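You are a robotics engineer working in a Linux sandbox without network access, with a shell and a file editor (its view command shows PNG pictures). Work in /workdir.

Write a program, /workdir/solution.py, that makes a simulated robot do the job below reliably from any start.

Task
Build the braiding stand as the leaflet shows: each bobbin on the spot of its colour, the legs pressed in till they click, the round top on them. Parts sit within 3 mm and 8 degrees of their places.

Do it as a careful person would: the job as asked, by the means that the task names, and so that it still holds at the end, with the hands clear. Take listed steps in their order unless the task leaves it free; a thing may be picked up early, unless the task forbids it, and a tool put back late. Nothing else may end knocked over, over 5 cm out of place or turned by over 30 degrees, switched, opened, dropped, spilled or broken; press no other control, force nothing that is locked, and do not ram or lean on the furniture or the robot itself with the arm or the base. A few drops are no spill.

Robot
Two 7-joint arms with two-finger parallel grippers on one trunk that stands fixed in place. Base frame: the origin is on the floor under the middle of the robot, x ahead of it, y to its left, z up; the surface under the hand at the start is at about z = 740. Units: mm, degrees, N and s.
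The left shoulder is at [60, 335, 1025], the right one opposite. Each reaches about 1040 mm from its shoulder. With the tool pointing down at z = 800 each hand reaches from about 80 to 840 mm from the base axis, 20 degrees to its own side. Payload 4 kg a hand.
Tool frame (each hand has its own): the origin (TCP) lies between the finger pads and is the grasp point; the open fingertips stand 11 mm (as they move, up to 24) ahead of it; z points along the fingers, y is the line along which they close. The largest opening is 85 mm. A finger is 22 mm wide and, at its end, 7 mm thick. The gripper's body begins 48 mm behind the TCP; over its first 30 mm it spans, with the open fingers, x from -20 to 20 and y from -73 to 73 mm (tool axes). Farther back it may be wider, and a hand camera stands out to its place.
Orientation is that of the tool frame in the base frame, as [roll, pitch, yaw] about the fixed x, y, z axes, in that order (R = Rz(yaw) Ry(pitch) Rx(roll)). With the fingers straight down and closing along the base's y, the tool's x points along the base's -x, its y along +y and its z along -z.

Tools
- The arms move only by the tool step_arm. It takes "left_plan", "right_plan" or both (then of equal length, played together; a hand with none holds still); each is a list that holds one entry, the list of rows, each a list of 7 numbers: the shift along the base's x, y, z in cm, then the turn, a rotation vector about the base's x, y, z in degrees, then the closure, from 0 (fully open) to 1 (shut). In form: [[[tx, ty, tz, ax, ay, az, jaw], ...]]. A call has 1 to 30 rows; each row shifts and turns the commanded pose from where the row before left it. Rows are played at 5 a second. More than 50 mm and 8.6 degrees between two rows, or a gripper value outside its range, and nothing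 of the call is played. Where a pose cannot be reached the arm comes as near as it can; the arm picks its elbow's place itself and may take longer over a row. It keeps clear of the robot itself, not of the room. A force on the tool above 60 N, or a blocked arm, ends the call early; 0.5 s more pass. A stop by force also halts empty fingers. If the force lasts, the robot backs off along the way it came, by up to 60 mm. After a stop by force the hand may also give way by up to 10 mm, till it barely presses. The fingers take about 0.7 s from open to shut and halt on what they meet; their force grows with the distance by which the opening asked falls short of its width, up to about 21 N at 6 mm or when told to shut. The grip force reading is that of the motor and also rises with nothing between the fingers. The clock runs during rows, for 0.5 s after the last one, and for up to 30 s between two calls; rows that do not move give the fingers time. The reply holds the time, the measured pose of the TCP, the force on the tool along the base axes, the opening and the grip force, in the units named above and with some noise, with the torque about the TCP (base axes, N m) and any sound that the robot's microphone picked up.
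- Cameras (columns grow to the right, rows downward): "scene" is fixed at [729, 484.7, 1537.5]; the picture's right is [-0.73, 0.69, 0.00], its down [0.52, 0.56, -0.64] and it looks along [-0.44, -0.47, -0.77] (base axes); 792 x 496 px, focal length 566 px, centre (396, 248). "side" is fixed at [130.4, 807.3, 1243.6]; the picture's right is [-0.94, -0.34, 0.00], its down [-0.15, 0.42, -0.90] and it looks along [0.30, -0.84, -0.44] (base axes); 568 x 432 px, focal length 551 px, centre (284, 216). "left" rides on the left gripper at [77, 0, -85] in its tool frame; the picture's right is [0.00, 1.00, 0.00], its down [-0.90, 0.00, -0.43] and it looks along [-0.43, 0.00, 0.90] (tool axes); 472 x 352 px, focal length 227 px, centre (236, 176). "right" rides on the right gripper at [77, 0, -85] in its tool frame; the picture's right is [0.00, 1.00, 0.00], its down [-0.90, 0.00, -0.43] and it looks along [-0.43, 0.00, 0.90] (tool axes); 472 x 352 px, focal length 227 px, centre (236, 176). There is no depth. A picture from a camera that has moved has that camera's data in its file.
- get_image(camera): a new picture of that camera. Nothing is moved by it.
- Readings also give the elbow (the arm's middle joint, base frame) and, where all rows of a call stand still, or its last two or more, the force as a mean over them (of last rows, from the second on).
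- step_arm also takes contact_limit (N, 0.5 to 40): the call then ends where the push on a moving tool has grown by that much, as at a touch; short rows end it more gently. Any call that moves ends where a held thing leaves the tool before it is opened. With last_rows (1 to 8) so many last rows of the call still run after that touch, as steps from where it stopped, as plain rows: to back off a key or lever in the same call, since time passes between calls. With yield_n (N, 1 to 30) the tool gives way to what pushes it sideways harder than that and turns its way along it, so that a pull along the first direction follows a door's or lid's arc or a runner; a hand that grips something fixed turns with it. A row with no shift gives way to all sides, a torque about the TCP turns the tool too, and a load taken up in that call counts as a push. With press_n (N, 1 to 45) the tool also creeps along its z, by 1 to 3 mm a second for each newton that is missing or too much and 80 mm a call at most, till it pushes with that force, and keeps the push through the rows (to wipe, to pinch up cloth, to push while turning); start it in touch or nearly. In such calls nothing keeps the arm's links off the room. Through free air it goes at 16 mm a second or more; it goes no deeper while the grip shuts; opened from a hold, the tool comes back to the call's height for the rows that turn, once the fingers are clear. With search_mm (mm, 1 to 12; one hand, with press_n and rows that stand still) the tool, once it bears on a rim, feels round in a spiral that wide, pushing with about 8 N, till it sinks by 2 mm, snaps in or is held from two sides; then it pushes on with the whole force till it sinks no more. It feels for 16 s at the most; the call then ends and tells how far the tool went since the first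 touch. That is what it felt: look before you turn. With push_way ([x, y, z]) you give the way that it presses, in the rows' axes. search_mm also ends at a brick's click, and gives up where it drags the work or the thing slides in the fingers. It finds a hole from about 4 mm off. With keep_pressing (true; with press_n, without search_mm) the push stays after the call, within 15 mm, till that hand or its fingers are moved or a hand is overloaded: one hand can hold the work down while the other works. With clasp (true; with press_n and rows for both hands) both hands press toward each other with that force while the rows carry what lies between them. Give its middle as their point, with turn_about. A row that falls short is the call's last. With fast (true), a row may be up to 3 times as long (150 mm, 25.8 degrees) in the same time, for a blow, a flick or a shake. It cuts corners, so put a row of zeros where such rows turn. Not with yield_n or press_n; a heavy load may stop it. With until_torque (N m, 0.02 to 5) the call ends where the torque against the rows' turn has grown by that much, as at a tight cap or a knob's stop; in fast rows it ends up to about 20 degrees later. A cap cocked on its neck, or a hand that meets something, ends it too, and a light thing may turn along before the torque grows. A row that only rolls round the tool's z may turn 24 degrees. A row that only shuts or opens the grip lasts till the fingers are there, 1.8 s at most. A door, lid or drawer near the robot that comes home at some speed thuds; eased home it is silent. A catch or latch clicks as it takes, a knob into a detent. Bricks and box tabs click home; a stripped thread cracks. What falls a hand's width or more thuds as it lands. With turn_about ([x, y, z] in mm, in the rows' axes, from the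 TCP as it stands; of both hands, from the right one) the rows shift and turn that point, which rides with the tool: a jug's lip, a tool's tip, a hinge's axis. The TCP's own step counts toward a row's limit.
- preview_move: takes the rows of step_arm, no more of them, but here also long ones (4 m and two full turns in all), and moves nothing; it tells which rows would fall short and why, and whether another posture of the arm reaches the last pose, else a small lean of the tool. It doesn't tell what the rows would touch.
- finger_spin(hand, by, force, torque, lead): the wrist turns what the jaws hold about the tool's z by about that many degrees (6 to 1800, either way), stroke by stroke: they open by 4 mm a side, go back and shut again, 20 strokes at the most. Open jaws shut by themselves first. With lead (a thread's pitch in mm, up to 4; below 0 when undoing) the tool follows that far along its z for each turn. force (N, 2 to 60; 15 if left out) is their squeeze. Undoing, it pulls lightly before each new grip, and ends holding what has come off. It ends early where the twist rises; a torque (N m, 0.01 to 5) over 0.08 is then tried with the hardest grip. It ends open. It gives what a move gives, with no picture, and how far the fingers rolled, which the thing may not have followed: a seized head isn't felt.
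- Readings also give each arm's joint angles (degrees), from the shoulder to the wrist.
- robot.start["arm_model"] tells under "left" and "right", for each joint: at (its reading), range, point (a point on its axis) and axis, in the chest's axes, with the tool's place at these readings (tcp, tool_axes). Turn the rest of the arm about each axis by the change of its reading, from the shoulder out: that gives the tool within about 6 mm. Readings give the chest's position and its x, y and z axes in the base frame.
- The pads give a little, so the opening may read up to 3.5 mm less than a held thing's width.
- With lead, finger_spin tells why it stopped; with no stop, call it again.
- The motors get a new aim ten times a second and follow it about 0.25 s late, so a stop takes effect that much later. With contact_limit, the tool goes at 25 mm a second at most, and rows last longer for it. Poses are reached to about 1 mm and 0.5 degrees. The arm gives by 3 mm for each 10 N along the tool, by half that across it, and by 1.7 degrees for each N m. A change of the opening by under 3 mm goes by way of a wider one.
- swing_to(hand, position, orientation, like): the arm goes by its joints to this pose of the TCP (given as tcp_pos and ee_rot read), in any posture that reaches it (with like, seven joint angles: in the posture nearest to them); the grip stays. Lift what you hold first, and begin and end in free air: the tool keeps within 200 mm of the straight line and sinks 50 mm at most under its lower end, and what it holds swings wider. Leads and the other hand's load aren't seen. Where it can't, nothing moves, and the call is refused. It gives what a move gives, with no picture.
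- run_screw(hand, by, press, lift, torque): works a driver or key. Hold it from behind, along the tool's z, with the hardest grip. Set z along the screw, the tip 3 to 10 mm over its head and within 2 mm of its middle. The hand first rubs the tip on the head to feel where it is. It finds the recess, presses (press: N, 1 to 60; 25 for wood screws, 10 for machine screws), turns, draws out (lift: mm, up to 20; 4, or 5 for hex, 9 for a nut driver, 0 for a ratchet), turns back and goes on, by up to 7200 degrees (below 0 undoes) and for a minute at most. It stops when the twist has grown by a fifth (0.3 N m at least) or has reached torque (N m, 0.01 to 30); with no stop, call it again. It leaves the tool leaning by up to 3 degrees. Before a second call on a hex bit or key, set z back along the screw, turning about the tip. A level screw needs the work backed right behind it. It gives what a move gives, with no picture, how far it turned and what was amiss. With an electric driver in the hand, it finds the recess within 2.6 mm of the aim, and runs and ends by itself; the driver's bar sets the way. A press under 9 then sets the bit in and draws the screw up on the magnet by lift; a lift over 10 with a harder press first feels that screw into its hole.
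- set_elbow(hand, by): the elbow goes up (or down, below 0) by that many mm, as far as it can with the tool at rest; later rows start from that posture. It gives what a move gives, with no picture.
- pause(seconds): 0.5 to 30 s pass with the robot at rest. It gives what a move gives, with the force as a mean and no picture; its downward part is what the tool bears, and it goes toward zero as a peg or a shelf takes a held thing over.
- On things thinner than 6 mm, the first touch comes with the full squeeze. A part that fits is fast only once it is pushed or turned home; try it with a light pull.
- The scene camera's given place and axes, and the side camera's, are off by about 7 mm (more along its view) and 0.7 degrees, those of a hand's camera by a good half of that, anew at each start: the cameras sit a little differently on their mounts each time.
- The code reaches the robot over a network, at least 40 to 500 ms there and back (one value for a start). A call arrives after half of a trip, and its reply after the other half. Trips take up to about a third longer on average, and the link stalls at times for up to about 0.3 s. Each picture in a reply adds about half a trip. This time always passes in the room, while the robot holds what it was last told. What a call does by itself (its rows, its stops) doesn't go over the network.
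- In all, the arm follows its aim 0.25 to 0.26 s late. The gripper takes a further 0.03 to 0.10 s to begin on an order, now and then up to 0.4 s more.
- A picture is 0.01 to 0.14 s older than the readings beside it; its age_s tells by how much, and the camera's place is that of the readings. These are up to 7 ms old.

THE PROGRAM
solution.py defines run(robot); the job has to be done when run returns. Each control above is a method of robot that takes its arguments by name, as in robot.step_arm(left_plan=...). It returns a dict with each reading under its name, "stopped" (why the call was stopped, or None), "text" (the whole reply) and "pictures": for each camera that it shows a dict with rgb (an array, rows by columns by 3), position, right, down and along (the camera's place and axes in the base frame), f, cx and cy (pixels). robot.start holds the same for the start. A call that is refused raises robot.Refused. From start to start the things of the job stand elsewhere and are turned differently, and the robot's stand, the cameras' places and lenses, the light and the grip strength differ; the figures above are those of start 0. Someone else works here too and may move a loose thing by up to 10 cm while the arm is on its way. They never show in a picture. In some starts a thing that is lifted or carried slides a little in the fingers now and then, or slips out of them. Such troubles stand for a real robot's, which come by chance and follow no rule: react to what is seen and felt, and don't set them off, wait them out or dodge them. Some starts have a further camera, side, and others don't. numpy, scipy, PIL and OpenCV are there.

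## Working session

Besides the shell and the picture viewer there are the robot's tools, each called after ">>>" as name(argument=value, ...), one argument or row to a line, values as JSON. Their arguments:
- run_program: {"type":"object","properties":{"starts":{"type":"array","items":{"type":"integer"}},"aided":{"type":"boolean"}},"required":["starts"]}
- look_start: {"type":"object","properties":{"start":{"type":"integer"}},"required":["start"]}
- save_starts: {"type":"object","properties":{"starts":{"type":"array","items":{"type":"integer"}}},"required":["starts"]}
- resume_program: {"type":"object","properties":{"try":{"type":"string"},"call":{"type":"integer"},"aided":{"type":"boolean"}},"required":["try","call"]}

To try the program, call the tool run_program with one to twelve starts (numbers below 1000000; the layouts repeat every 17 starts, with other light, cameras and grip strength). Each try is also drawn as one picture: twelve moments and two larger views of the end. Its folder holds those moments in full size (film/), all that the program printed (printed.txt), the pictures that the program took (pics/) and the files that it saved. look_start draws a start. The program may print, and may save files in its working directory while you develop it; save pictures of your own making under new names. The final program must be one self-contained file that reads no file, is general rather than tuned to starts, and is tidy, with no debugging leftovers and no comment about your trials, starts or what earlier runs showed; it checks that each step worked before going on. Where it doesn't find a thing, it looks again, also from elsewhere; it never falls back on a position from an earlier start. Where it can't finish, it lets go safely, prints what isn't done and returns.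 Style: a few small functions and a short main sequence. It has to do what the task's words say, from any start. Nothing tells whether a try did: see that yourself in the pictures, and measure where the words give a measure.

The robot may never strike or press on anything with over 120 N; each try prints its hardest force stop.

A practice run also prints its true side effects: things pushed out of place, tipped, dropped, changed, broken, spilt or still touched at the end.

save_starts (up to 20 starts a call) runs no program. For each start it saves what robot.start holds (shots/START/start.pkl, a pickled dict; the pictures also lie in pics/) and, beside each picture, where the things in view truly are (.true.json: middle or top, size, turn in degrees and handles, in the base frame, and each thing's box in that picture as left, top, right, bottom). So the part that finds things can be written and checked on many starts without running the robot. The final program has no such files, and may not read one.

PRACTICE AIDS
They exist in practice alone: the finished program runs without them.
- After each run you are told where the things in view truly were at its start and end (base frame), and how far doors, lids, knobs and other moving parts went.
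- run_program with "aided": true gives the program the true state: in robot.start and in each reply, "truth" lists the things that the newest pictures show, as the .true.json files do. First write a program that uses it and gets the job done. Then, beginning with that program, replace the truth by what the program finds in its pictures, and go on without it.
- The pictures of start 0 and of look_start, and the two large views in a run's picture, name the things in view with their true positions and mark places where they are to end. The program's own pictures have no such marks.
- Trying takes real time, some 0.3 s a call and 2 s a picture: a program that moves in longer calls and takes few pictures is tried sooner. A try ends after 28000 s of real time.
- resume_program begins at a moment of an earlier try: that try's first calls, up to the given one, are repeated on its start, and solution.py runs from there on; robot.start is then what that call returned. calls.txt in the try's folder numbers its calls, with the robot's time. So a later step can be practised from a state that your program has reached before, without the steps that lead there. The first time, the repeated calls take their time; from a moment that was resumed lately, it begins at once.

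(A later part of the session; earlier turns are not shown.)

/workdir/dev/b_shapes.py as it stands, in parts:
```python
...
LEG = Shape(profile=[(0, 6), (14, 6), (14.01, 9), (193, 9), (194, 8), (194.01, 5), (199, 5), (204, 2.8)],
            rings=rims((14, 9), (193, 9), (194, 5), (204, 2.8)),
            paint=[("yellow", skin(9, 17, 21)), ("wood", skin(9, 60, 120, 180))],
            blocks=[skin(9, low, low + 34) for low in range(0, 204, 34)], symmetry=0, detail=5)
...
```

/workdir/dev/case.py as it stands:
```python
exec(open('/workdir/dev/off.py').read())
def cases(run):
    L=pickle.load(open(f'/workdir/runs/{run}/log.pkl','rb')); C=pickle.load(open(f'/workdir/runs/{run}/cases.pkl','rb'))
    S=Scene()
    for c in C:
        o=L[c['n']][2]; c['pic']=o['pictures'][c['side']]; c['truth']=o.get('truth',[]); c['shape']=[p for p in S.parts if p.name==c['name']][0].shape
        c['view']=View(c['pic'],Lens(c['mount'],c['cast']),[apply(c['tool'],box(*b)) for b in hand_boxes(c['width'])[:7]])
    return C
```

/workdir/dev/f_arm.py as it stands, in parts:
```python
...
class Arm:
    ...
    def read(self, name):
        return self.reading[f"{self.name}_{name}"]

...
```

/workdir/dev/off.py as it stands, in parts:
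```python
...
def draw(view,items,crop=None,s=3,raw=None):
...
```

>>> run_program(
  starts=[4,5,8,9,12,14],
  aided=true,
)

```text
start 4: the program ran to its end; ended at 466 s after 353 calls; force stops 0; side effects: none; picture: runs/013_start4/film.png
truly, at the start (base frame, mm): round braiding top middle [455.0, -340.0, 773.0], turned -90.0 degrees; red silk bobbin middle [299.0, -342.0, 771.0], turned 66.0 degrees; blue silk bobbin middle [497.0, 225.0, 771.0], turned -150.0 degrees; yellow silk bobbin middle [280.0, -110.0, 771.0], turned 9.0 degrees; green silk bobbin middle [433.0, -229.0, 771.0], turned -71.0 degrees; brass counterweight middle [259.0, 32.0, 776.0], turned -35.0 degrees; stand leg middle [410.0, 165.0, 860.0], turned -90.0 degrees; stand leg middle [410.0, 105.0, 860.0], turned -90.0 degrees; stand leg middle [480.0, 165.0, 860.0], turned -90.0 degrees; stand leg middle [480.0, 105.0, 860.0], turned -90.0 degrees; braiding stand leaflet middle [683.0, -179.0, 873.0], turned -92.0 degrees; braiding stand base middle [410.0, -95.0, 773.0], turned -90.0 degrees; braiding stand board middle [390.0, -95.0, 756.0], turned -90.0 degrees
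truly, at the end (base frame, mm): round braiding top middle [410.0, -95.0, 961.0], turned -91.0 degrees; red silk bobbin middle [340.0, -95.0, 791.0], turned 5.0 degrees; blue silk bobbin middle [410.0, -165.0, 791.0], turned 180.0 degrees; yellow silk bobbin middle [481.0, -97.0, 791.0], turned 25.0 degrees; green silk bobbin middle [411.0, -25.0, 791.0], turned -56.0 degrees; brass counterweight middle [410.0, -96.0, 788.0], turned -5.0 degrees; stand leg middle [368.0, -53.0, 860.0], turned -120.0 degrees; stand leg middle [368.0, -137.0, 860.0], turned -113.0 degrees; stand leg middle [453.0, -54.0, 860.0], turned -120.0 degrees; stand leg middle [452.0, -138.0, 860.0], turned -165.0 degrees
The braiding stand is built.

start 5: the program ran to its end; ended at 1132 s after 633 calls; force stops 0; side effects: none; picture: runs/013_start5/film.png
truly, at the start (base frame, mm): round braiding top middle [505.0, -290.0, 773.0], turned -90.0 degrees; red silk bobbin middle [313.0, -426.0, 759.0], turned 75.0 degrees; blue silk bobbin middle [617.0, 254.0, 763.0], turned 123.0 degrees; yellow silk bobbin middle [341.0, 179.0, 771.0], turned -105.0 degrees; green silk bobbin middle [380.0, -267.0, 771.0], turned -152.0 degrees; brass counterweight middle [313.0, -66.0, 776.0], turned -36.0 degrees; stand leg middle [460.0, 215.0, 860.0], turned -90.0 degrees; stand leg middle [460.0, 155.0, 860.0], turned -90.0 degrees; stand leg middle [530.0, 215.0, 860.0], turned -90.0 degrees; stand leg middle [530.0, 155.0, 860.0], turned -90.0 degrees; braiding stand base middle [460.0, -45.0, 773.0], turned -90.0 degrees; braiding stand board middle [440.0, -45.0, 756.0], turned -90.0 degrees
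truly, at the end (base frame, mm): round braiding top middle [506.0, -286.0, 773.0], turned -90.0 degrees; red silk bobbin middle [466.0, 265.0, 811.0], turned 74.0 degrees; blue silk bobbin middle [390.0, 201.0, 811.0], turned -15.0 degrees; yellow silk bobbin middle [453.0, 127.0, 811.0], turned 115.0 degrees; green silk bobbin middle [529.0, 189.0, 811.0], turned 142.0 degrees; brass counterweight middle [460.0, 195.0, 808.0], turned -81.0 degrees; stand leg middle [505.0, 234.0, 880.0], turned 148.0 degrees; stand leg middle [422.0, 241.0, 880.0], turned 145.0 degrees; stand leg middle [329.0, 194.0, 761.0], turned -180.0 degrees; stand leg middle [414.0, 158.0, 880.0], turned 145.0 degrees
Trying again: the blue bobbin needs another grasp.
Trying again: the blue bobbin needs another grasp.
Trying again: the base isn't where it was.
Trying again: the base is nowhere to be seen.
Trying again: the base is nowhere to be seen.
Trying again: no hand can bring the leg 4 to its place.
Trying again: stopped in row 1 (right hand): the held thing left the tool; the commanded pose is now the measured one.
Trying again: the hand doesn't get to the leg 4.
Trying again: the hand doesn't get to the leg 4.
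Trying again: the hand doesn't get to the leg 4.
Trying again: no hand can bring the leg 4 to its place.
Trying again: no hand can bring the leg 4 to its place.
Trying again: no hand can bring the leg 4 to its place.
Giving up: the leg 4 can't be put in its place.
Not in place: leg 4, round top.

start 8: the program ran to its end; ended at 519 s after 351 calls; force stops 0; side effects: none; picture: runs/013_start8/film.png
truly, at the start (base frame, mm): round braiding top middle [505.0, -290.0, 773.0], turned -90.0 degrees; red silk bobbin middle [291.0, -108.0, 771.0], turned 162.0 degrees; blue silk bobbin middle [641.0, 280.0, 758.0], turned 88.0 degrees; yellow silk bobbin middle [298.0, 123.0, 771.0], turned -43.0 degrees; green silk bobbin middle [293.0, 56.0, 771.0], turned -6.0 degrees; brass counterweight middle [363.0, 155.0, 776.0], turned -73.0 degrees; stand leg middle [460.0, 215.0, 860.0], turned -90.0 degrees; stand leg middle [460.0, 155.0, 860.0], turned -90.0 degrees; stand leg middle [530.0, 215.0, 860.0], turned -90.0 degrees; stand leg middle [530.0, 155.0, 860.0], turned -90.0 degrees; braiding stand base middle [460.0, -45.0, 773.0], turned -90.0 degrees; braiding stand board middle [440.0, -45.0, 756.0], turned -90.0 degrees; braiding stand leaflet middle [740.0, 2.0, 873.0], turned -91.0 degrees
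truly, at the end (base frame, mm): round braiding top middle [461.0, -45.0, 961.0], turned -90.0 degrees; red silk bobbin middle [390.0, -46.0, 791.0], turned -153.0 degrees; blue silk bobbin middle [461.0, -115.0, 791.0], turned 39.0 degrees; yellow silk bobbin middle [530.0, -45.0, 791.0], turned -87.0 degrees; green silk bobbin middle [459.0, 25.0, 791.0], turned -50.0 degrees; brass counterweight middle [460.0, -44.0, 788.0], turned -117.0 degrees; stand leg middle [418.0, -3.0, 860.0], turned -90.0 degrees; stand leg middle [418.0, -87.0, 860.0], turned -75.0 degrees; stand leg middle [502.0, -3.0, 860.0], turned -105.0 degrees; stand leg middle [502.0, -87.0, 860.0], turned -90.0 degrees
The braiding stand is built.

start 9: the program ran to its end; ended at 663 s after 468 calls; force stops 0; side effects: none; picture: runs/013_start9/film.png
truly, at the start (base frame, mm): round braiding top middle [455.0, -240.0, 773.0], turned -90.0 degrees; red silk bobbin middle [331.0, -193.0, 771.0], turned 36.0 degrees; blue silk bobbin middle [359.0, 253.0, 771.0], turned 17.0 degrees; yellow silk bobbin middle [278.0, 412.0, 758.0], turned -3.0 degrees; green silk bobbin middle [241.0, -197.0, 771.0], turned 16.0 degrees; brass counterweight middle [488.0, -124.0, 776.0], turned -29.0 degrees; stand leg middle [410.0, 265.0, 860.0], turned -90.0 degrees; stand leg middle [410.0, 205.0, 860.0], turned -90.0 degrees; stand leg middle [480.0, 265.0, 860.0], turned -90.0 degrees; stand leg middle [480.0, 205.0, 860.0], turned -90.0 degrees; braiding stand base middle [410.0, 5.0, 773.0], turned -90.0 degrees; braiding stand board middle [390.0, 5.0, 756.0], turned -90.0 degrees; braiding stand leaflet middle [706.0, -2.0, 873.0], turned -88.0 degrees
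truly, at the end (base frame, mm): round braiding top middle [411.0, 6.0, 961.0], turned -90.0 degrees; red silk bobbin middle [340.0, 5.0, 791.0], turned 37.0 degrees; blue silk bobbin middle [411.0, -64.0, 791.0], turned -58.0 degrees; yellow silk bobbin middle [481.0, 6.0, 791.0], turned 116.0 degrees; green silk bobbin middle [410.0, 75.0, 791.0], turned 46.0 degrees; brass counterweight middle [410.0, 6.0, 788.0], turned -14.0 degrees; stand leg middle [368.0, 47.0, 860.0], turned -105.0 degrees; stand leg middle [369.0, -37.0, 860.0], turned -89.0 degrees; stand leg middle [452.0, 48.0, 860.0], turned -105.0 degrees; stand leg middle [453.0, -36.0, 860.0], turned -105.0 degrees
Trying again: no hand can bring the yellow bobbin to its place.
Not in place: blue bobbin.

start 12: the program ran to its end; ended at 780 s after 483 calls; force stops 0; side effects: none; picture: runs/013_start12/film.png
truly, at the start (base frame, mm): round braiding top middle [655.0, -240.0, 773.0], turned -90.0 degrees; red silk bobbin middle [440.0, -129.0, 771.0], turned 88.0 degrees; blue silk bobbin middle [462.0, 220.0, 771.0], turned -160.0 degrees; yellow silk bobbin middle [469.0, 134.0, 771.0], turned 90.0 degrees; green silk bobbin middle [459.0, -299.0, 771.0], turned 173.0 degrees; brass counterweight middle [545.0, -231.0, 776.0], turned 98.0 degrees; stand leg middle [610.0, 265.0, 860.0], turned -90.0 degrees; stand leg middle [610.0, 205.0, 860.0], turned -90.0 degrees; stand leg middle [680.0, 265.0, 860.0], turned -90.0 degrees; stand leg middle [680.0, 205.0, 860.0], turned -90.0 degrees; braiding stand base middle [610.0, 5.0, 773.0], turned -90.0 degrees; braiding stand board middle [590.0, 5.0, 756.0], turned -90.0 degrees
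truly, at the end (base frame, mm): round braiding top middle [610.0, 5.0, 961.0], turned -90.0 degrees; red silk bobbin middle [541.0, 4.0, 791.0], turned 118.0 degrees; blue silk bobbin middle [611.0, -66.0, 791.0], turned 170.0 degrees; yellow silk bobbin middle [681.0, 5.0, 791.0], turned 120.0 degrees; green silk bobbin middle [610.0, 75.0, 791.0], turned -171.0 degrees; brass counterweight middle [610.0, 5.0, 788.0], turned 96.0 degrees; stand leg middle [568.0, 47.0, 860.0], turned -121.0 degrees; stand leg middle [569.0, -37.0, 860.0], turned -85.0 degrees; stand leg middle [652.0, 47.0, 860.0], turned -105.0 degrees; stand leg middle [653.0, -37.0, 860.0], turned -60.0 degrees
Trying again: the fingers didn't close on the counterweight.
Trying again: the leg 1 doesn't go into its place.
Not in place: counterweight.

start 14: the program ran to its end; ended at 572 s after 419 calls; force stops 0; side effects: none; picture: runs/013_start14/film.png
truly, at the start (base frame, mm): round braiding top middle [505.0, -190.0, 773.0], turned -90.0 degrees; red silk bobbin middle [326.0, -328.0, 759.0], turned 110.0 degrees; blue silk bobbin middle [580.0, 387.0, 771.0], turned -92.0 degrees; yellow silk bobbin middle [319.0, -37.0, 771.0], turned 134.0 degrees; green silk bobbin middle [429.0, -342.0, 758.0], turned -177.0 degrees; brass counterweight middle [288.0, -217.0, 776.0], turned 29.0 degrees; stand leg middle [460.0, 315.0, 860.0], turned -90.0 degrees; stand leg middle [460.0, 255.0, 860.0], turned -90.0 degrees; stand leg middle [530.0, 315.0, 860.0], turned -90.0 degrees; stand leg middle [530.0, 255.0, 860.0], turned -90.0 degrees; braiding stand base middle [460.0, 55.0, 773.0], turned -90.0 degrees; braiding stand board middle [440.0, 55.0,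 756.0], turned -90.0 degrees; braiding stand leaflet middle [760.0, 1.0, 873.0], turned -79.0 degrees
truly, at the end (base frame, mm): round braiding top middle [459.0, 55.0, 961.0], turned -90.0 degrees; red silk bobbin middle [390.0, 55.0, 791.0], turned 64.0 degrees; blue silk bobbin middle [459.0, -15.0, 791.0], turned -135.0 degrees; yellow silk bobbin middle [530.0, 55.0, 791.0], turned -166.0 degrees; green silk bobbin middle [460.0, 125.0, 791.0], turned 170.0 degrees; brass counterweight middle [460.0, 55.0, 788.0], turned 44.0 degrees; stand leg middle [417.0, 97.0, 860.0], turned -119.0 degrees; stand leg middle [418.0, 13.0, 860.0], turned -119.0 degrees; stand leg middle [501.0, 97.0, 860.0], turned -119.0 degrees; stand leg middle [502.0, 13.0, 860.0], turned -120.0 degrees
Trying again: the red bobbin needs another grasp.
Trying again: the red bobbin needs another grasp.
Trying again: the fingers didn't close on the blue bobbin.
The braiding stand is built.
```

```bash
cd /workdir; cut -c1-260 runs/013_start5/trace.txt | head -150
```

```text
[18 31s p8] calibrate [ 0.3  1.2 -3.6  0.1 -0.  -0.1] [0.91, 0.89, 0.9, 0.9] at [458.7 -44.3 773.1] tilt 0.1/0 err [-1.3  0.7  0.1] 
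[39 62s p16] calibrate [ 0.5 -1.1 -0.3 -0.  -0.1  0.1] [0.88, 0.85, 0.9, 0.87] at [460.2 -44.4 772.5] tilt 0.0/0 err [ 0.2  0.6 -0.5] 
[39 62s p16] find board 0.63 at [436.3 -44.3 755. ] tilt 0.1/0 err [-3.7  0.7 -1. ] 
[39 62s p16] find leaflet 0.83 at [680.4 -46.1 875.3] tilt 0.0/0 err [-92.6 -17.1   2.3] 
[39 62s p16] find round top 0.78 at [ 503.8 -289.1  771.8] tilt 1.0/0 err [-1.2  0.9 -1.2] (6s)
[39 62s p16] find leg 1 0.77 at [460.1 156.6 859.8] tilt 0.6/0 err [ 0.1  1.6 -0.2] 
[39 62s p16] find leg 2 0.74 at [530.2 156.4 859.5] tilt 0.6/0 err [ 0.2  1.4 -0.5] 
[39 62s p16] find leg 3 0.75 at [460.  216.4 859.9] tilt 0.6/0 err [ 0.   1.4 -0.1] 
[39 62s p16] find leg 4 0.70 at [530.2 216.1 860.2] tilt 0.6/0 err [0.2 1.1 0.2] 
[39 62s p16] find red bobbin 0.64 at [ 311.2 -426.6  760. ] tilt 6.3/0 err [-1.8 -0.6  1. ] (7s)
[39 62s p16] find green bobbin 0.69 at [ 379.5 -266.9  772.7] tilt 3.4/0 err [-0.5  0.1  1.7] (6s)
[39 62s p16] find yellow bobbin 0.72 at [340.2 180.3 772. ] tilt 1.1/0 err [-0.8  1.3  1. ] (7s)
[39 62s p16] find blue bobbin 0.48 at [616.9 255.6 763.6] tilt 9.8/21 err [-0.1  1.6  0.6] (9s)
[39 62s p16] find counterweight 0.65 at [311.9 -65.6 775.2] tilt 1.0/0 err [-1.1  0.4 -0.8] (6s)
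[41 62s p16] choose_grasp ===== counterweight left [311.9 -65.6 785.7] z [  0.   0. -10.] posture [478.5  38.5 107.2] 
[46 97s p18] confirm counterweight True 0.82 (0.82/0.86) at [315.2 -65.9 775.3] tilt 0.5/0 err [ 2.2  0.1 -0.7] 
[50 103s p19] check_grip 0.72/0.56 w 28.0 grip [-0.8 -0.9  9.6] TRUE [ 2.6 -0.   9.3] axis [-0.2 -0.2] at [316.5 -67.  775.7] tilt 0.2/0 err [ 3.5 -0.  -0.3] off [-143.8  -22.3  -11.7] 
[56 108s p20] check_grip 0.41/0.42 w 28.0 grip [-0.8 -1.5  8.9] TRUE [ 1.8 -0.7  9.3] axis [-0.2 -0.2] at [460.1 -45.2 835.4] tilt 0.1/0 err [2.1 1.8 0.4] off [-0.1 -0.8 47.9] 
[56 108s p20] confirm base True 0.90 (0.90/0.90) at [461.9 -43.5 772.9] tilt 0.0/0 err [ 1.9  1.5 -0.1] 
[60 112s p21] check_grip 0.39/0.42 w 28.0 grip [-0.8 -1.3 10.1] TRUE [1.9 0.4 9.3] axis [-0.2 -0.2] at [462.8 -44.5 800.2] tilt 0.3/1 err [ 2.8  1.5 -0.8] off [ 0.9 -0.9 12.4] 
[60 112s p21] confirm base True 0.88 (0.88/0.88) at [461.8 -43.4 772.9] tilt 0.0/0 err [ 1.8  1.6 -0.1] 
[62 114s p22] check_grip 0.48/0.49 w 28.0 grip [-0.8 -1.2 10.4] TRUE [ 2.4 -0.6  9.5] axis [-0.3 -0.2] at [462.1 -43.5 803.1] tilt 0.2/0 err [ 2.1  2.5 -0.9] off [ 0.3 -0.  15.3] 
[62 114s p22] confirm base True 0.90 (0.90/0.90) at [461.7 -43.4 773. ] tilt 0.0/0 err [ 1.7  1.6 -0. ] 
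[63 116s p22]    > stopped in row 1 (left hand): touch {'contact_limit': 9} [[-0.6, 0.1, 0.3]]
[63 116s p22] insert True short -1.0 
[68 120s p24] confirm counterweight True 0.56 (0.56/0.60) at [462.  -43.9 786.5] tilt 1.3/0 err [ 2.   1.1 -1.5] 
[72 126s p24] choose_grasp ===== red bobbin right [ 311.  -433.7  769.5] z [ 0.   4.2 -9.1] posture [341.2  36.2  18.1] 
[78 136s p26] confirm red bobbin True 0.88 (0.88/0.88) at [ 311.5 -425.6  761.2] tilt 0.2/0 err [-1.5  0.4  2.2] 
[82 142s p27] check_grip 0.54/0.84! w 35.0 grip [-4.9  1.7 11.6] TRUE [-3.1  0.  13. ] axis [-24.3  -0.2] at [ 309.3 -425.   761.1] tilt 0.1/0 err [-1.7  1.   2.1] off [ -83.4 -381.2  -29.9] 
[87 148s p28] check_grip 0.85/0.85 w 35.0 grip [-5.2  0.4 11.1] TRUE [-3.3  0.  12.7] axis [-24.3  -0.4] at [392.9 -41.4 852.4] tilt 0.3/0 err [-1.1 -0.4  2.4] off [ 1.4  2.1 61.4] 
[87 148s p28] confirm base True 0.90 (0.35/0.90!) at [458.5 -44.6 775.4] tilt 0.0/0 err [-1.5  0.4  2.4] 
[90 151s p29] check_grip 0.84/0.85 w 35.0 grip [-5.2 -0.  11.7] TRUE [-2.8  0.  13.3] axis [-24.3  -0.4] at [387.5 -44.  821.4] tilt 0.4/0 err [-1.5  0.   2.4] off [-1.   0.7 28.1] 
[90 151s p29] confirm base True 0.89 (0.89/0.89) at [458.4 -44.8 775. ] tilt 0.0/0 err [-1.6  0.2  2. ] 
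[92 152s p30] check_grip 0.87/0.87 w 35.0 grip [-5.1 -0.  11.9] TRUE [-3.8  0.4 12.8] axis [-24.3  -0.4] at [388.1 -44.6 821.4] tilt 0.2/0 err [-0.9  0.4  1.4] off [-0.2  0.1 28.4] 
[92 152s p30] confirm base True 0.90 (0.90/0.90) at [458.7 -44.8 775. ] tilt 0.1/0 err [-1.3  0.2  2. ] 
[93 154s p30]    > stopped in row 2 (right hand): touch {'contact_limit': 9} [[0.0, -0.7, 0.5]]
[93 154s p30] insert True short -0.2 
[98 158s p32] confirm red bobbin True 0.88 (0.88/0.89) at [388.6 -44.3 793. ] tilt 0.1/0 err [-1.4 -0.3  2. ] 
[101 164s p32] choose_grasp ===== green bobbin left [ 379.6 -267.   777.7] z [  0.   0. -10.] posture [684.5  70.3  88. ] 
[106 172s p34] confirm green bobbin True 0.86 (0.86/0.86) at [ 382.3 -266.5  771.4] tilt 0.2/0 err [2.3 0.5 0.4] 
[110 178s p35] check_grip 0.83/0.83 w 35.6 grip [-1.8 -0.7  6.8] TRUE [ 0.9 -0.4  6.6] axis [-0.3 -0. ] at [ 383.5 -266.9  770.8] tilt 0.2/0 err [ 2.5  1.1 -0.2] off [ -75.2 -292.2  -22.1] 
[115 182s p36] check_grip 0.76/0.77 w 35.6 grip [-1.4 -1.1  6.7] TRUE [ 1.5 -0.5  6.9] axis [-0.3 -0.1] at [461.   24.2 854.2] tilt 0.2/0 err [2.  2.2 0.2] off [ 2.3 -1.  61.2] 
[115 182s p36] confirm base True 0.89 (0.89/0.90) at [461.2 -44.  774.3] tilt 0.0/0 err [1.2 1.  1.3] 
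[118 185s p37] check_grip 0.79/0.78 w 35.6 grip [-1.1 -0.9  6.2] TRUE [1.4 0.  6.3] axis [-0.3 -0.1] at [461.   26.7 822.1] tilt 0.3/0 err [2.  1.7 0.1] off [-0.1  0.6 29.7] 
[118 185s p37] confirm base True 0.86 (0.86/0.86) at [461.4 -43.8 774. ] tilt 0.0/0 err [1.4 1.2 1. ] 
[119 188s p37]    > stopped in row 2 (left hand): touch {'contact_limit': 9} [[0.2, 0.2, 1.1]]
[119 188s p37] insert True short -0.6 
[124 192s p39] confirm green bobbin True 0.82 (0.82/0.78) at [460.9  26.2 791.8] tilt 0.3/0 err [1.9 1.2 0.8] 
[127 197s p39] choose_grasp ===== yellow bobbin right [340.2 180.4 777.7] z [ -0.  -0. -10.] posture [589.9  52.7  16.5] 
[132 206s p41] confirm yellow bobbin True 0.85 (0.85/0.87) at [339.5 179.  773. ] tilt 0.2/0 err [-1.5 -0.   2. ] 
[136 211s p42] check_grip 0.82/0.85 w 35.4 grip [-2.6 -0.6  7.2] TRUE [ 0.4 -0.7  7. ] axis [-0.6 -0.1] at [337.9 177.8 770.8] tilt 0.6/0 err [-2.1 -2.2 -0.2] off [-192.8  222.1  -21.2] 
[141 218s p43] check_grip 0.78/0.80 w 35.4 grip [-2.3 -0.3  6.2] TRUE [ 0.5 -0.5  7.2] axis [-0.5 -0. ] at [533.3 -42.2 857. ] tilt 0.4/1 err [-2.7 -0.2  1. ] off [ 1.9  1.3 65. ] 
[141 218s p43] confirm base True 0.83 (0.83/0.84) at [458.6 -44.3 774.2] tilt 0.0/0 err [-1.4  0.7  1.2] 
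[144 220s p44] check_grip 0.78/0.77 w 35.4 grip [-2.  -0.2  5.7] TRUE [ 0.3 -0.3  6.8] axis [-0.5 -0. ] at [528.6 -45.1 822.1] tilt 0.1/0 err [-2.4 -0.1  1.1] off [ 0.1 -0.6 29.8] 
[144 220s p44] confirm base True 0.80 (0.80/0.81) at [458.5 -44.4 774.3] tilt 0.0/0 err [-1.5  0.6  1.3] 
[145 223s p44]    > stopped in row 2 (right hand): touch {'contact_limit': 9} [[-0.4, -1.0, 0.7]]
[145 223s p44] insert True short -0.3 
[150 227s p46] confirm yellow bobbin True 0.89 (0.89/0.80) at [528.5 -44.4 792.7] tilt 0.4/0 err [-2.5 -0.4  1.7] 
[153 232s p46] choose_grasp ===== blue bobbin left [616.4 255.8 776.7] z [ -0.   0. -10.] posture [565.4  49.    6.9] 
[158 238s p48] confirm blue bobbin True 0.47 (0.47/0.51) at [619.4 257.5 766.4] tilt 12.9/21 err [2.4 3.5 3.4] 
[158 238s p48] PRINT Trying again: the blue bobbin needs another grasp.
[160 238s p48] choose_grasp ===== blue bobbin left [621.5 256.8 771.3] z [-2.1  0.7 -9.7] posture [636.9  71.9 -21.2] 
[166 245s p50] confirm blue bobbin True 0.66 (0.43/0.66!) at [616.  255.  764.3] tilt 20.2/21 err [-1.   1.   1.3] 
[166 245s p50] PRINT Trying again: the blue bobbin needs another grasp.
[168 245s p50] choose_grasp ===== blue bobbin left [619.5 255.2 772.5] z [-3.4 -0.2 -9.4] posture [671.6  85.2 -23.2] 
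[175 252s p52] confirm blue bobbin True 0.73 (0.73/0.68) at [616.6 255.4 765.2] tilt 20.1/21 err [-0.4  1.4  2.2] 
[179 258s p53] check_grip 0.81/0.83 w 35.2 grip [-3.  -1.3 11. ] TRUE [-0.5  0.6 10.2] axis [-0.6  0.3] at [614.  256.  763.3] tilt 19.6/20 err [-3.   1.   0.3] off [148.7 370.6 -28.1] 
[185 266s p54] check_grip 0.79/0.78 w 35.2 grip [-2.9 -1.3  9.8] TRUE [-0.5  0.  10.2] axis [-0.7  0.2] at [ 457.6 -113.7  852.4] tilt 0.3/1 err [-1.4  2.3  0.4] off [-0.7  0.6 60.1] 
[185 266s p54] confirm base True 0.82 (0.82/0.86) at [459.4 -43.4 773.9] tilt 0.0/0 err [-0.6  1.6  0.9] 
[188 269s p55] check_grip 0.77/0.78 w 35.2 grip [-2.6 -1.5  9.6] TRUE [-1.   0.6  9.7] axis [-0.7  0.1] at [ 460.6 -113.4  822.2] tilt 0.3/0 err [-0.4  2.6  0.2] off [ 1.4  0.  30.3] 
[188 269s p55] confirm base True 0.82 (0.82/0.83) at [459.5 -42.9 773.6] tilt 0.0/0 err [-0.5  2.1  0.6] 
[190 270s p56] check_grip 0.78/0.78 w 35.2 grip [-2.4 -1.6  9.7] TRUE [-0.7 -0.2 10.2] axis [-0.7  0.1] at [ 460.2 -112.9  821.6] tilt 0.5/1 err [-0.8  2.1  0.6] off [ 0.8 -0.2 30. ] 
[190 270s p56] confirm base True 0.82 (0.82/0.84) at [459.5 -42.8 773.3] tilt 0.0/0 err [-0.5  2.2  0.3] 
[191 273s p56]    > stopped in row 2 (left hand): touch {'contact_limit': 9} [[0.6, 1.5, 1.1]]
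[191 273s p56] insert True short 0.4 
[196 277s p58] confirm blue bobbin True 0.81 (0.81/0.71) at [ 459.5 -114.1  792.1] tilt 0.4/0 err [-0.5  1.9  1.1] 
[198 277s p58] choose_grasp ===== leg 1 left [460.8 156.7 939.8] z [ -0.   0. -10.] posture [492.9  59.2  21. ] 
[204 284s p60] confirm leg 1 True 0.73 (0.73/0.75) at [459.7 157.  860.4] tilt 0.2/0 err [-0.3  2.   0.4] 
[208 290s p61] check_grip 0.49/0.55 w 17.9 grip [-3.4 -1.8 80.5] TRUE [ 0.8 -0.3 80.9] axis [-0.2  0. ] at [458.1 159.  860.4] tilt 0.3/0 err [-1.9  4.   0.4] off [ 40.2 243.3   0.1] 
[214 295s p62] check_grip 0.53/0.49 w 17.9 grip [-3.3 -1.8 82.9] TRUE [ 0.7 -0.1 81.4] axis [-0.2  0.2] at [418.5 -83.7 911.5] tilt 0.4/0 err [ 0.5  4.3 -1.5] off [ 1.1  1.7 51.3] 
[214 295s p62] confirm base True 0.76 (0.76/0.82) at [459.9 -44.1 773.1] tilt 0.0/0 err [-0.1  0.9  0.1] 
[219 300s p63] check_grip 0.54/0.50 w 17.9 grip [-3.3 -1.9 82.5] TRUE [ 0.7 -0.3 80.8] axis [-0.1  0.2] at [418.5 -85.7 881.4] tilt 0.3/0 err [ 0.5  4.3 -1.6] off [ 1.   0.5 21.3] 
[219 300s p63] confirm base True 0.60 (0.60/0.61) at [460.3 -43.8 773. ] tilt 0.0/0 err [ 0.3  1.2 -0. ] 
[220 302s p63]    > stopped in row 1 (left hand): touch {'contact_limit': 9} [[-0.2, 0.1, 0.4]]
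[221 304s p63]    > heard: snap | stopped in row 6 (left hand): it sank and bears again, or is held from two sides {'press_n': 8, 'push_way': [0, 0, -1], 'search_mm': 4} [[-0.3, 1.4, 1.5]]
[221 304s p63] insert True short -1.5 
[225 307s p63] choose_grasp ===== leg 2 left [531.  156.4 939.5] z [ -0.   0. -10.] posture [551.5  64.6  39.2] 
[232 314s p65] confirm leg 2 True 0.78 (0.78/0.78) at [530.4 156.2 861. ] tilt 0.4/0 err [0.4 1.2 1. ] 
[236 320s p66] check_grip 0.50/0.56 w 17.3 grip [-3.3 -1.8 80.5] TRUE [ 0.9  0.7 81.5] axis [-0.  -0.1] at [530.1 159.9 861. ] tilt 0.2/0 err [0.1 4.9 1. ] off [ 27.7 245.4   0.9] 
[242 326s p67] check_grip 0.45/0.49 w 17.3 grip [-3.3 -1.3 82.5] TRUE [ 0.1 -0.3 81.7] axis [ 0.  -0.2] at [502.  -86.5 912.2] tilt 0.4/0 err [ 1.   3.5 -0.8] off [-0.7 -0.2 52.2] 
[242 326s p67] confirm base True 0.58 (0.58/0.59) at [460.3 -44.2 772.9] tilt 0.0/0 err [ 0.3  0.8 -0.1] 
[247 330s p68] check_grip 0.51/0.50 w 17.3 grip [-3.3 -1.3 82.5] TRUE [ 0.7 -0.2 81.7] axis [ 0.  -0.3] at [502.  -86.  881.1] tilt 0.4/0 err [ 1.   4.  -0.9] off [-1.   0.1 21.2] 
[247 330s p68] confirm base True 0.57 (0.57/0.57) at [460.4 -44.2 772.9] tilt 0.0/0 err [ 0.4  0.8 -0.1] 
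[249 332s p69] check_grip 0.47/0.51 w 17.3 grip [-3.2 -1.2 82.5] TRUE [ 0.7 -0.2 81.6] axis [ 0.  -0.3] at [501.9 -86.1 881.1] tilt 0.4/0 err [ 0.9  3.9 -0.9] off [-1.3  0.1 21.2] 
[249 332s p69] confirm base True 0.57 (0.57/0.57) at [460.4 -44.1 772.9] tilt 0.0/0 err [ 0.4  0.9 -0.1] 
[251 333s p70] check_grip 0.42/0.46 w 17.3 grip [-3.2 -1.  82.3] TRUE [ 0.7 -0.2 81.5] axis [ 0.1 -0.3] at [502.8 -86.1 881.2] tilt 0.3/1 err [ 0.8  3.9 -0.8] off [ 0.9  0.1 21.3] 
[251 333s p70] confirm base True 0.57 (0.57/0.58) at [460.4 -43.9 772.8] tilt 0.0/0 err [ 0.4  1.1 -0.2] 
[252 335s p70]    > stopped in row 1 (left hand): touch {'contact_limit': 9} [[0.2, -0.1, 0.7]]
[253 337s p70]    > heard: snap | stopped in row 6 (left hand): it sank and bears again, or is held from two sides {'press_n': 8, 'push_way': [0, 0, -1], 'search_mm': 4} [[-0.4, -0.3, 1.1]]
[253 337s p70] insert True short -0.5 
[257 340s p70] choose_grasp ===== leg 3 left [460.7 216.5 939.9] z [ -0.   0. -10.] posture [474.5  57.7  28.5] 
[264 348s p72] confirm leg 3 True 0.68 (0.68/0.68) at [460.4 216.2 860.7] tilt 0.5/0 err [0.4 1.2 0.7] 
[268 353s p73] check_grip 0.42/0.46 w 17.9 grip [ 1.8  0.1 80.4] TRUE [ 1.9  0.6 81.1] axis [0.3 0.6] at [461.3 216.4 860.7] tilt 0.4/1 err [0.3 0.4 0.7] off [ 43.  218.9   0.9] 
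[273 359s p74] check_grip 0.35/0.41 w 17.9 grip [ 1.9 -0.2 76.5] TRUE [ 2.2  0.4 81. ] axis [0.3 0.3] at [417.5  -2.5 916.5] tilt 0.1/1 err [0.5 0.5 4.5] off [-0.7 -0.7 56.7] 
[273 359s p74] confirm base True 0.81 (0.81/0.81) at [460.8 -45.  772.8] tilt 0.0/0 err [ 0.8  1.  -0.2] 
[277 363s p75] check_grip 0.32/0.49! w 17.9 grip [-1.7 -1.2 61.6] TRUE [ 1.8  0.5 80.4] axis [-3.5 -0.1] at [417.8  -0.  894.8] tilt 3.9/1 err [ 0.8  4.  18.8] off [-0.1 -4.1 35.2] 
[277 363s p75] confirm base True 0.73 (0.73/0.73) at [461.1 -44.5 772.9] tilt 0.0/0 err [ 1.1  1.5 -0.1] 
[279 364s p76] check_grip 0.44/0.61! w 17.9 grip [-1.8 -1.2 53.6] TRUE [ 3.1  0.2 80.6] axis [-6.9 -0.3] at [419.5  -2.3 891.2] tilt 4.1/2 err [ 0.5  3.7 27.2] off [ 1.5 -7.  31.6] 
[279 364s p76] confirm base True 0.73 (0.73/0.74) at [461.1 -44.5 772.9] tilt 0.0/0 err [ 1.1  1.5 -0.1] 
[280 366s p76]    > heard: snap | stopped in row 2 (left hand): touch {'contact_limit': 4} [[-0.5, 1.2, -2.3]]
[280 366s p76] insert False short 28.1 
[285 369s p77] check_grip 0.30/0.54! w 17.9 grip [-2.1 -1.6 53. ] TRUE [-0.9 -0.1 81.3] axis [-2.4 -0.4] at [418.9  -1.  915.2] tilt 4.9/10 err [ 1.9 -2.  28.2] off [-2.4  9.9 55.7] 
[285 369s p77] confirm base False 0.08 (0.08/0.15) at [461.1 -44.5 772.9] tilt 0.0/10 err [  6.1 -19.5 -20.1] 
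[285 369s p77] PRINT Trying again: the base isn't where it was.
[290 376s p77]    > stopped in row 2 (left hand): touch {'contact_limit': 9} [[-1.3, 1.1, -4.5]]
[305 398s p81] find base 0.33 at [ 781.  -165.5  773.3] tilt 0.0/0 err [ 302.  -322.5  -19.7] 
[310 410s p83]    > right hand out of reach, approached as far as the arm can: row 6 (row 6: joint 4 at its end (1 is at the shoulder); short by 5.0 mm and 2.0 degrees) {} [[0.3, -0.1, 0.4]]
[313 414s p85] find base 0.28 at [ 793.4 -138.7  772.4] tilt 0.0/0 err [ 314.4 -295.7  -20.6] (5s)
[321 430s p89] find base 0.24 at [ 793.1 -138.6  772.1] tilt 0.0/0 err [ 314.1 -295.6  -20.9] (8s)
[326 448s p91]    > right hand out of reach, approached as far as the arm can: row 6 (row 6: joint 4 at its end (1 is at the shoulder); short by 16.0 mm and 7.0 degrees) {} [[-0.4, 0.2, 0.0]]
[329 452s p93] find base 0.30 at [ 796.3 -147.9  770.8] tilt 0.0/0 err [ 317.3 -304.9  -22.2] (10s)
[338 478s p97] find base 0.39 at [772.9   3.4 772.2] tilt 0.0/0 err [ 293.9 -153.6  -20.8] (13s)
[339 494s p97]    > left hand out of reach, approached as far as the arm can: row 14 (row 14: joint 4 at its end (1 is at the shoulder); short by 7.0 mm and 0.0 degrees) {} [[-0.1, -0.2, -0.5]]
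[344 500s p99]    > left hand out of reach, approached as far as the arm can: row 6 (row 6: joint 4 at its end (1 is at the shoulder); short by 8.0 mm and 6.0 degrees) {} [[0.0, 0.1, 0.3]]
[346 503s p100]    > left hand out of reach, approached as far as the arm can: row 4 (row 4: joint 4 at its end (1 is at the shoulder); short by 6.0 mm and 7.0 degrees) {} [[0.2, 0.9, -0.2]]
[347 503s p101] find base 0.27 at [ 796.2 -147.2  770.1] tilt 0.0/0 err [ 317.2 -304.2  -22.9] (15s)
[347 503s p101] PRINT Trying again: the base is nowhere to be seen.
[359 539s p105] find base 0.30 at [ 779.8 -164.6  772.8] tilt 0.0/0 err [ 300.8 -321.6  -20.2] 
[364 551s p107]    > right hand out of reach, approached as far as the arm can: row 6 (row 6: joint 4 at its end (1 is at the shoulder); short by 3.0 mm and 1.0 degrees) {} [[0.2, -0.1, 0.2]]
[367 555s p109] find base 0.31 at [ 793.2 -137.8  772.5] tilt 0.0/0 err [ 314.2 -294.8  -20.5] (5s)
[375 571s p113] find base 0.21 at [ 790.3 -130.1  771.8] tilt 0.0/0 err [ 311.3 -287.1  -21.2] (6s)
[380 588s p115]    > right hand out of reach, approached as far as the arm can: row 6 (row 6: joint 4 at its end (1 is at the shoulder); short by 16.0 mm and 7.0 degrees) {} [[0.9, 0.7, -0.1]]
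[383 592s p117] find base 0.32 at [ 796.2 -147.   770.1] tilt 0.0/0 err [ 317.2 -304.   -22.9] (9s)
[392 615s p121] find base 0.38 at [772.5  10.6 772.7] tilt 0.0/0 err [ 293.5 -146.4  -20.3] (12s)
[398 637s p123]    > left hand out of reach, approached as far as the arm can: row 6 (row 6: joint 4 at its end (1 is at the shoulder); short by 9.0 mm and 6.0 degrees) {} [[0.4, 0.3, -0.6]]
[400 639s p124]    > left hand out of reach, approached as far as the arm can: row 5 (row 5: joint 4 at its end (1 is at the shoulder); short by 6.0 mm and 7.0 degrees) {} [[0.4, -0.9, -0.3]]
[401 639s p125] find base 0.28 at [ 796.2 -147.   769.6] tilt 0.0/0 err [ 317.2 -304.   -23.4] (14s)
[401 639s p125] PRINT Trying again: the base is nowhere to be seen.
[413 674s p129] find base 0.40 at [ 779.2 -149.9  772.8] tilt 0.0/0 err [ 300.2 -306.9  -20.2] 
[418 686s p131]    > right hand out of reach, approached as far as the arm can: row 6 (row 6: joint 4 at its end (1 is at the shoulder); short by 5.0 mm and 2.0 degrees) {} [[0.5, -0.3, -0.4]]
[421 689s p133] find base 0.41 at [ 796.4 -147.3  772.5] tilt 0.0/0 err [ 317.4 -304.3  -20.5] (4s)
[429 705s p137] find base 0.32 at [ 795.6 -143.3  771.5] tilt 0.0/0 err [ 316.6 -300.3  -21.5] (7s)
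[434 722s p139]    > right hand out of reach, approached as far as the arm can: row 6 (row 6: joint 4 at its end (1 is at the shoulder); short by 17.0 mm and 7.0 degrees) {} [[0.0, -0.7, 0.0]]
[437 725s p141] find base 0.41 at [772.7   3.3 772.3] tilt 0.0/0 err [ 293.7 -153.7  -20.7] (8s)
[446 748s p145] find base 0.40 at [772.7   3.6 772. ] tilt 0.0/0 err [ 293.7 -153.4  -21. ] (10s)
[447 762s p145]    > left hand out of reach, approached as far as the arm can: row 13 (row 13: joint 4 at its end (1 is at the shoulder); short by 6.0 mm and 0.0 degrees) {} [[0.1, 0.3, 0.0]]
[452 768s p147]    > left hand out of reach, approached as far as the arm can: row 6 (row 6: joint 4 at its end (1 is at the shoulder); short by 9.0 mm and 7.0 degrees) {} [[0.5, 0.3, 0.1]]
[454 770s p148]    > left hand out of reach, approached as far as the arm can: row 3 (row 3: joint 4 at its end (1 is at the shoulder); short by 4.0 mm and 4.0 degrees) {} [[-0.1, -0.2, 0.4]]
[455 770s p149] find base 0.38 at [772.9   4.  771.8] tilt 0.0/0 err [ 293.9 -153.   -21.2] (13s)
[467 803s p153] find leg 3 0.64 at [421.9 143.7 881.9] tilt 0.5/0 err [0.9 0.7 1.9] (4s)
```

View /workdir/runs/013_start5/film.png

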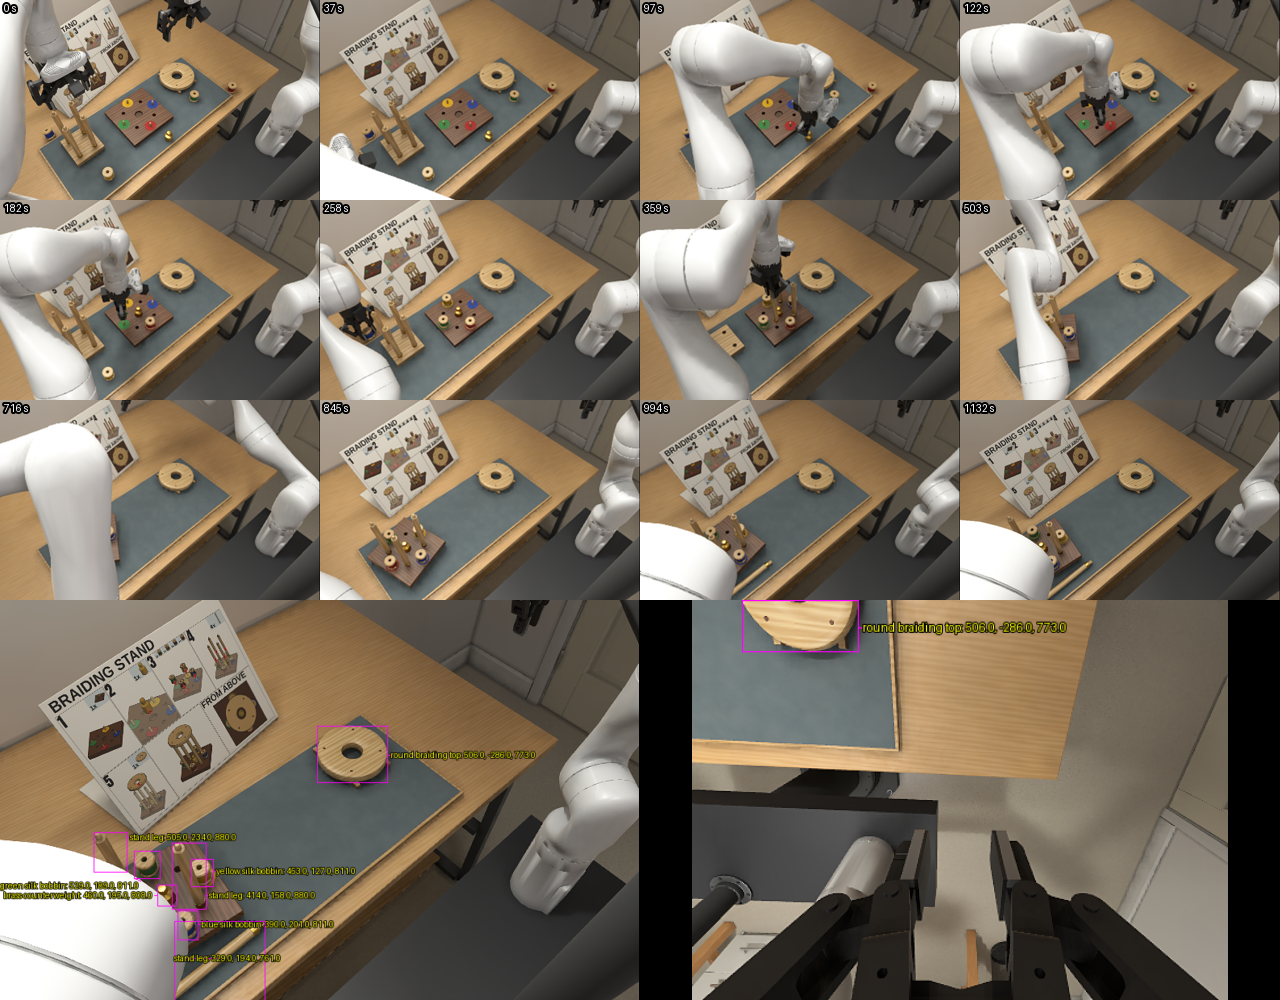

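```bash
cd /workdir && cat dev/mont.py; cat > tmp/v.py <<'E'
exec(open('/workdir/dev/case.py').read())
C=[c for c in cases('013_start5') if 'leg' in c['name']]
ims=[]
for c in [c for c in C if c['n'] in (208,219,268,277)]:
    v=c['view']
    for g in (None,c['prior'],c['grip']):
        im=draw(v,[(LEG,c['tool']@g)] if g is not None else [],s=3,raw=c['pic'])
        ims.append(im[330:900,560:860])
cv2.imwrite('tmp/a.png',np.vstack([np.hstack(ims[:6]),np.hstack(ims[6:])]))
E
python tmp/v.py
```

```text
import sys,pickle,cv2,numpy as np
def montage(ims,cols,out,size=None):
    if size: ims=[cv2.resize(i,size,interpolation=cv2.INTER_CUBIC) for i in ims]
    ims=list(ims)
    while len(ims)%cols: ims.append(0*ims[0])
    cv2.imwrite(out,np.vstack([np.hstack(ims[k:k+cols]) for k in range(0,len(ims),cols)]))
if __name__=='__main__':
    L=pickle.load(open(sys.argv[1]+'/log.pkl','rb'))
    ims=[]
    for tag,c,r,last in L:
        if tag=='truth' or (len(sys.argv)>2 and tag not in sys.argv[2:]): continue
        a=r['pictures'][c]['rgb'][...,::-1].copy(); cv2.putText(a,tag,(5,345),0,.6,(0,0,255),1); ims.append(a)
    montage(ims,3,'tmp/a.png',(472,352))
```

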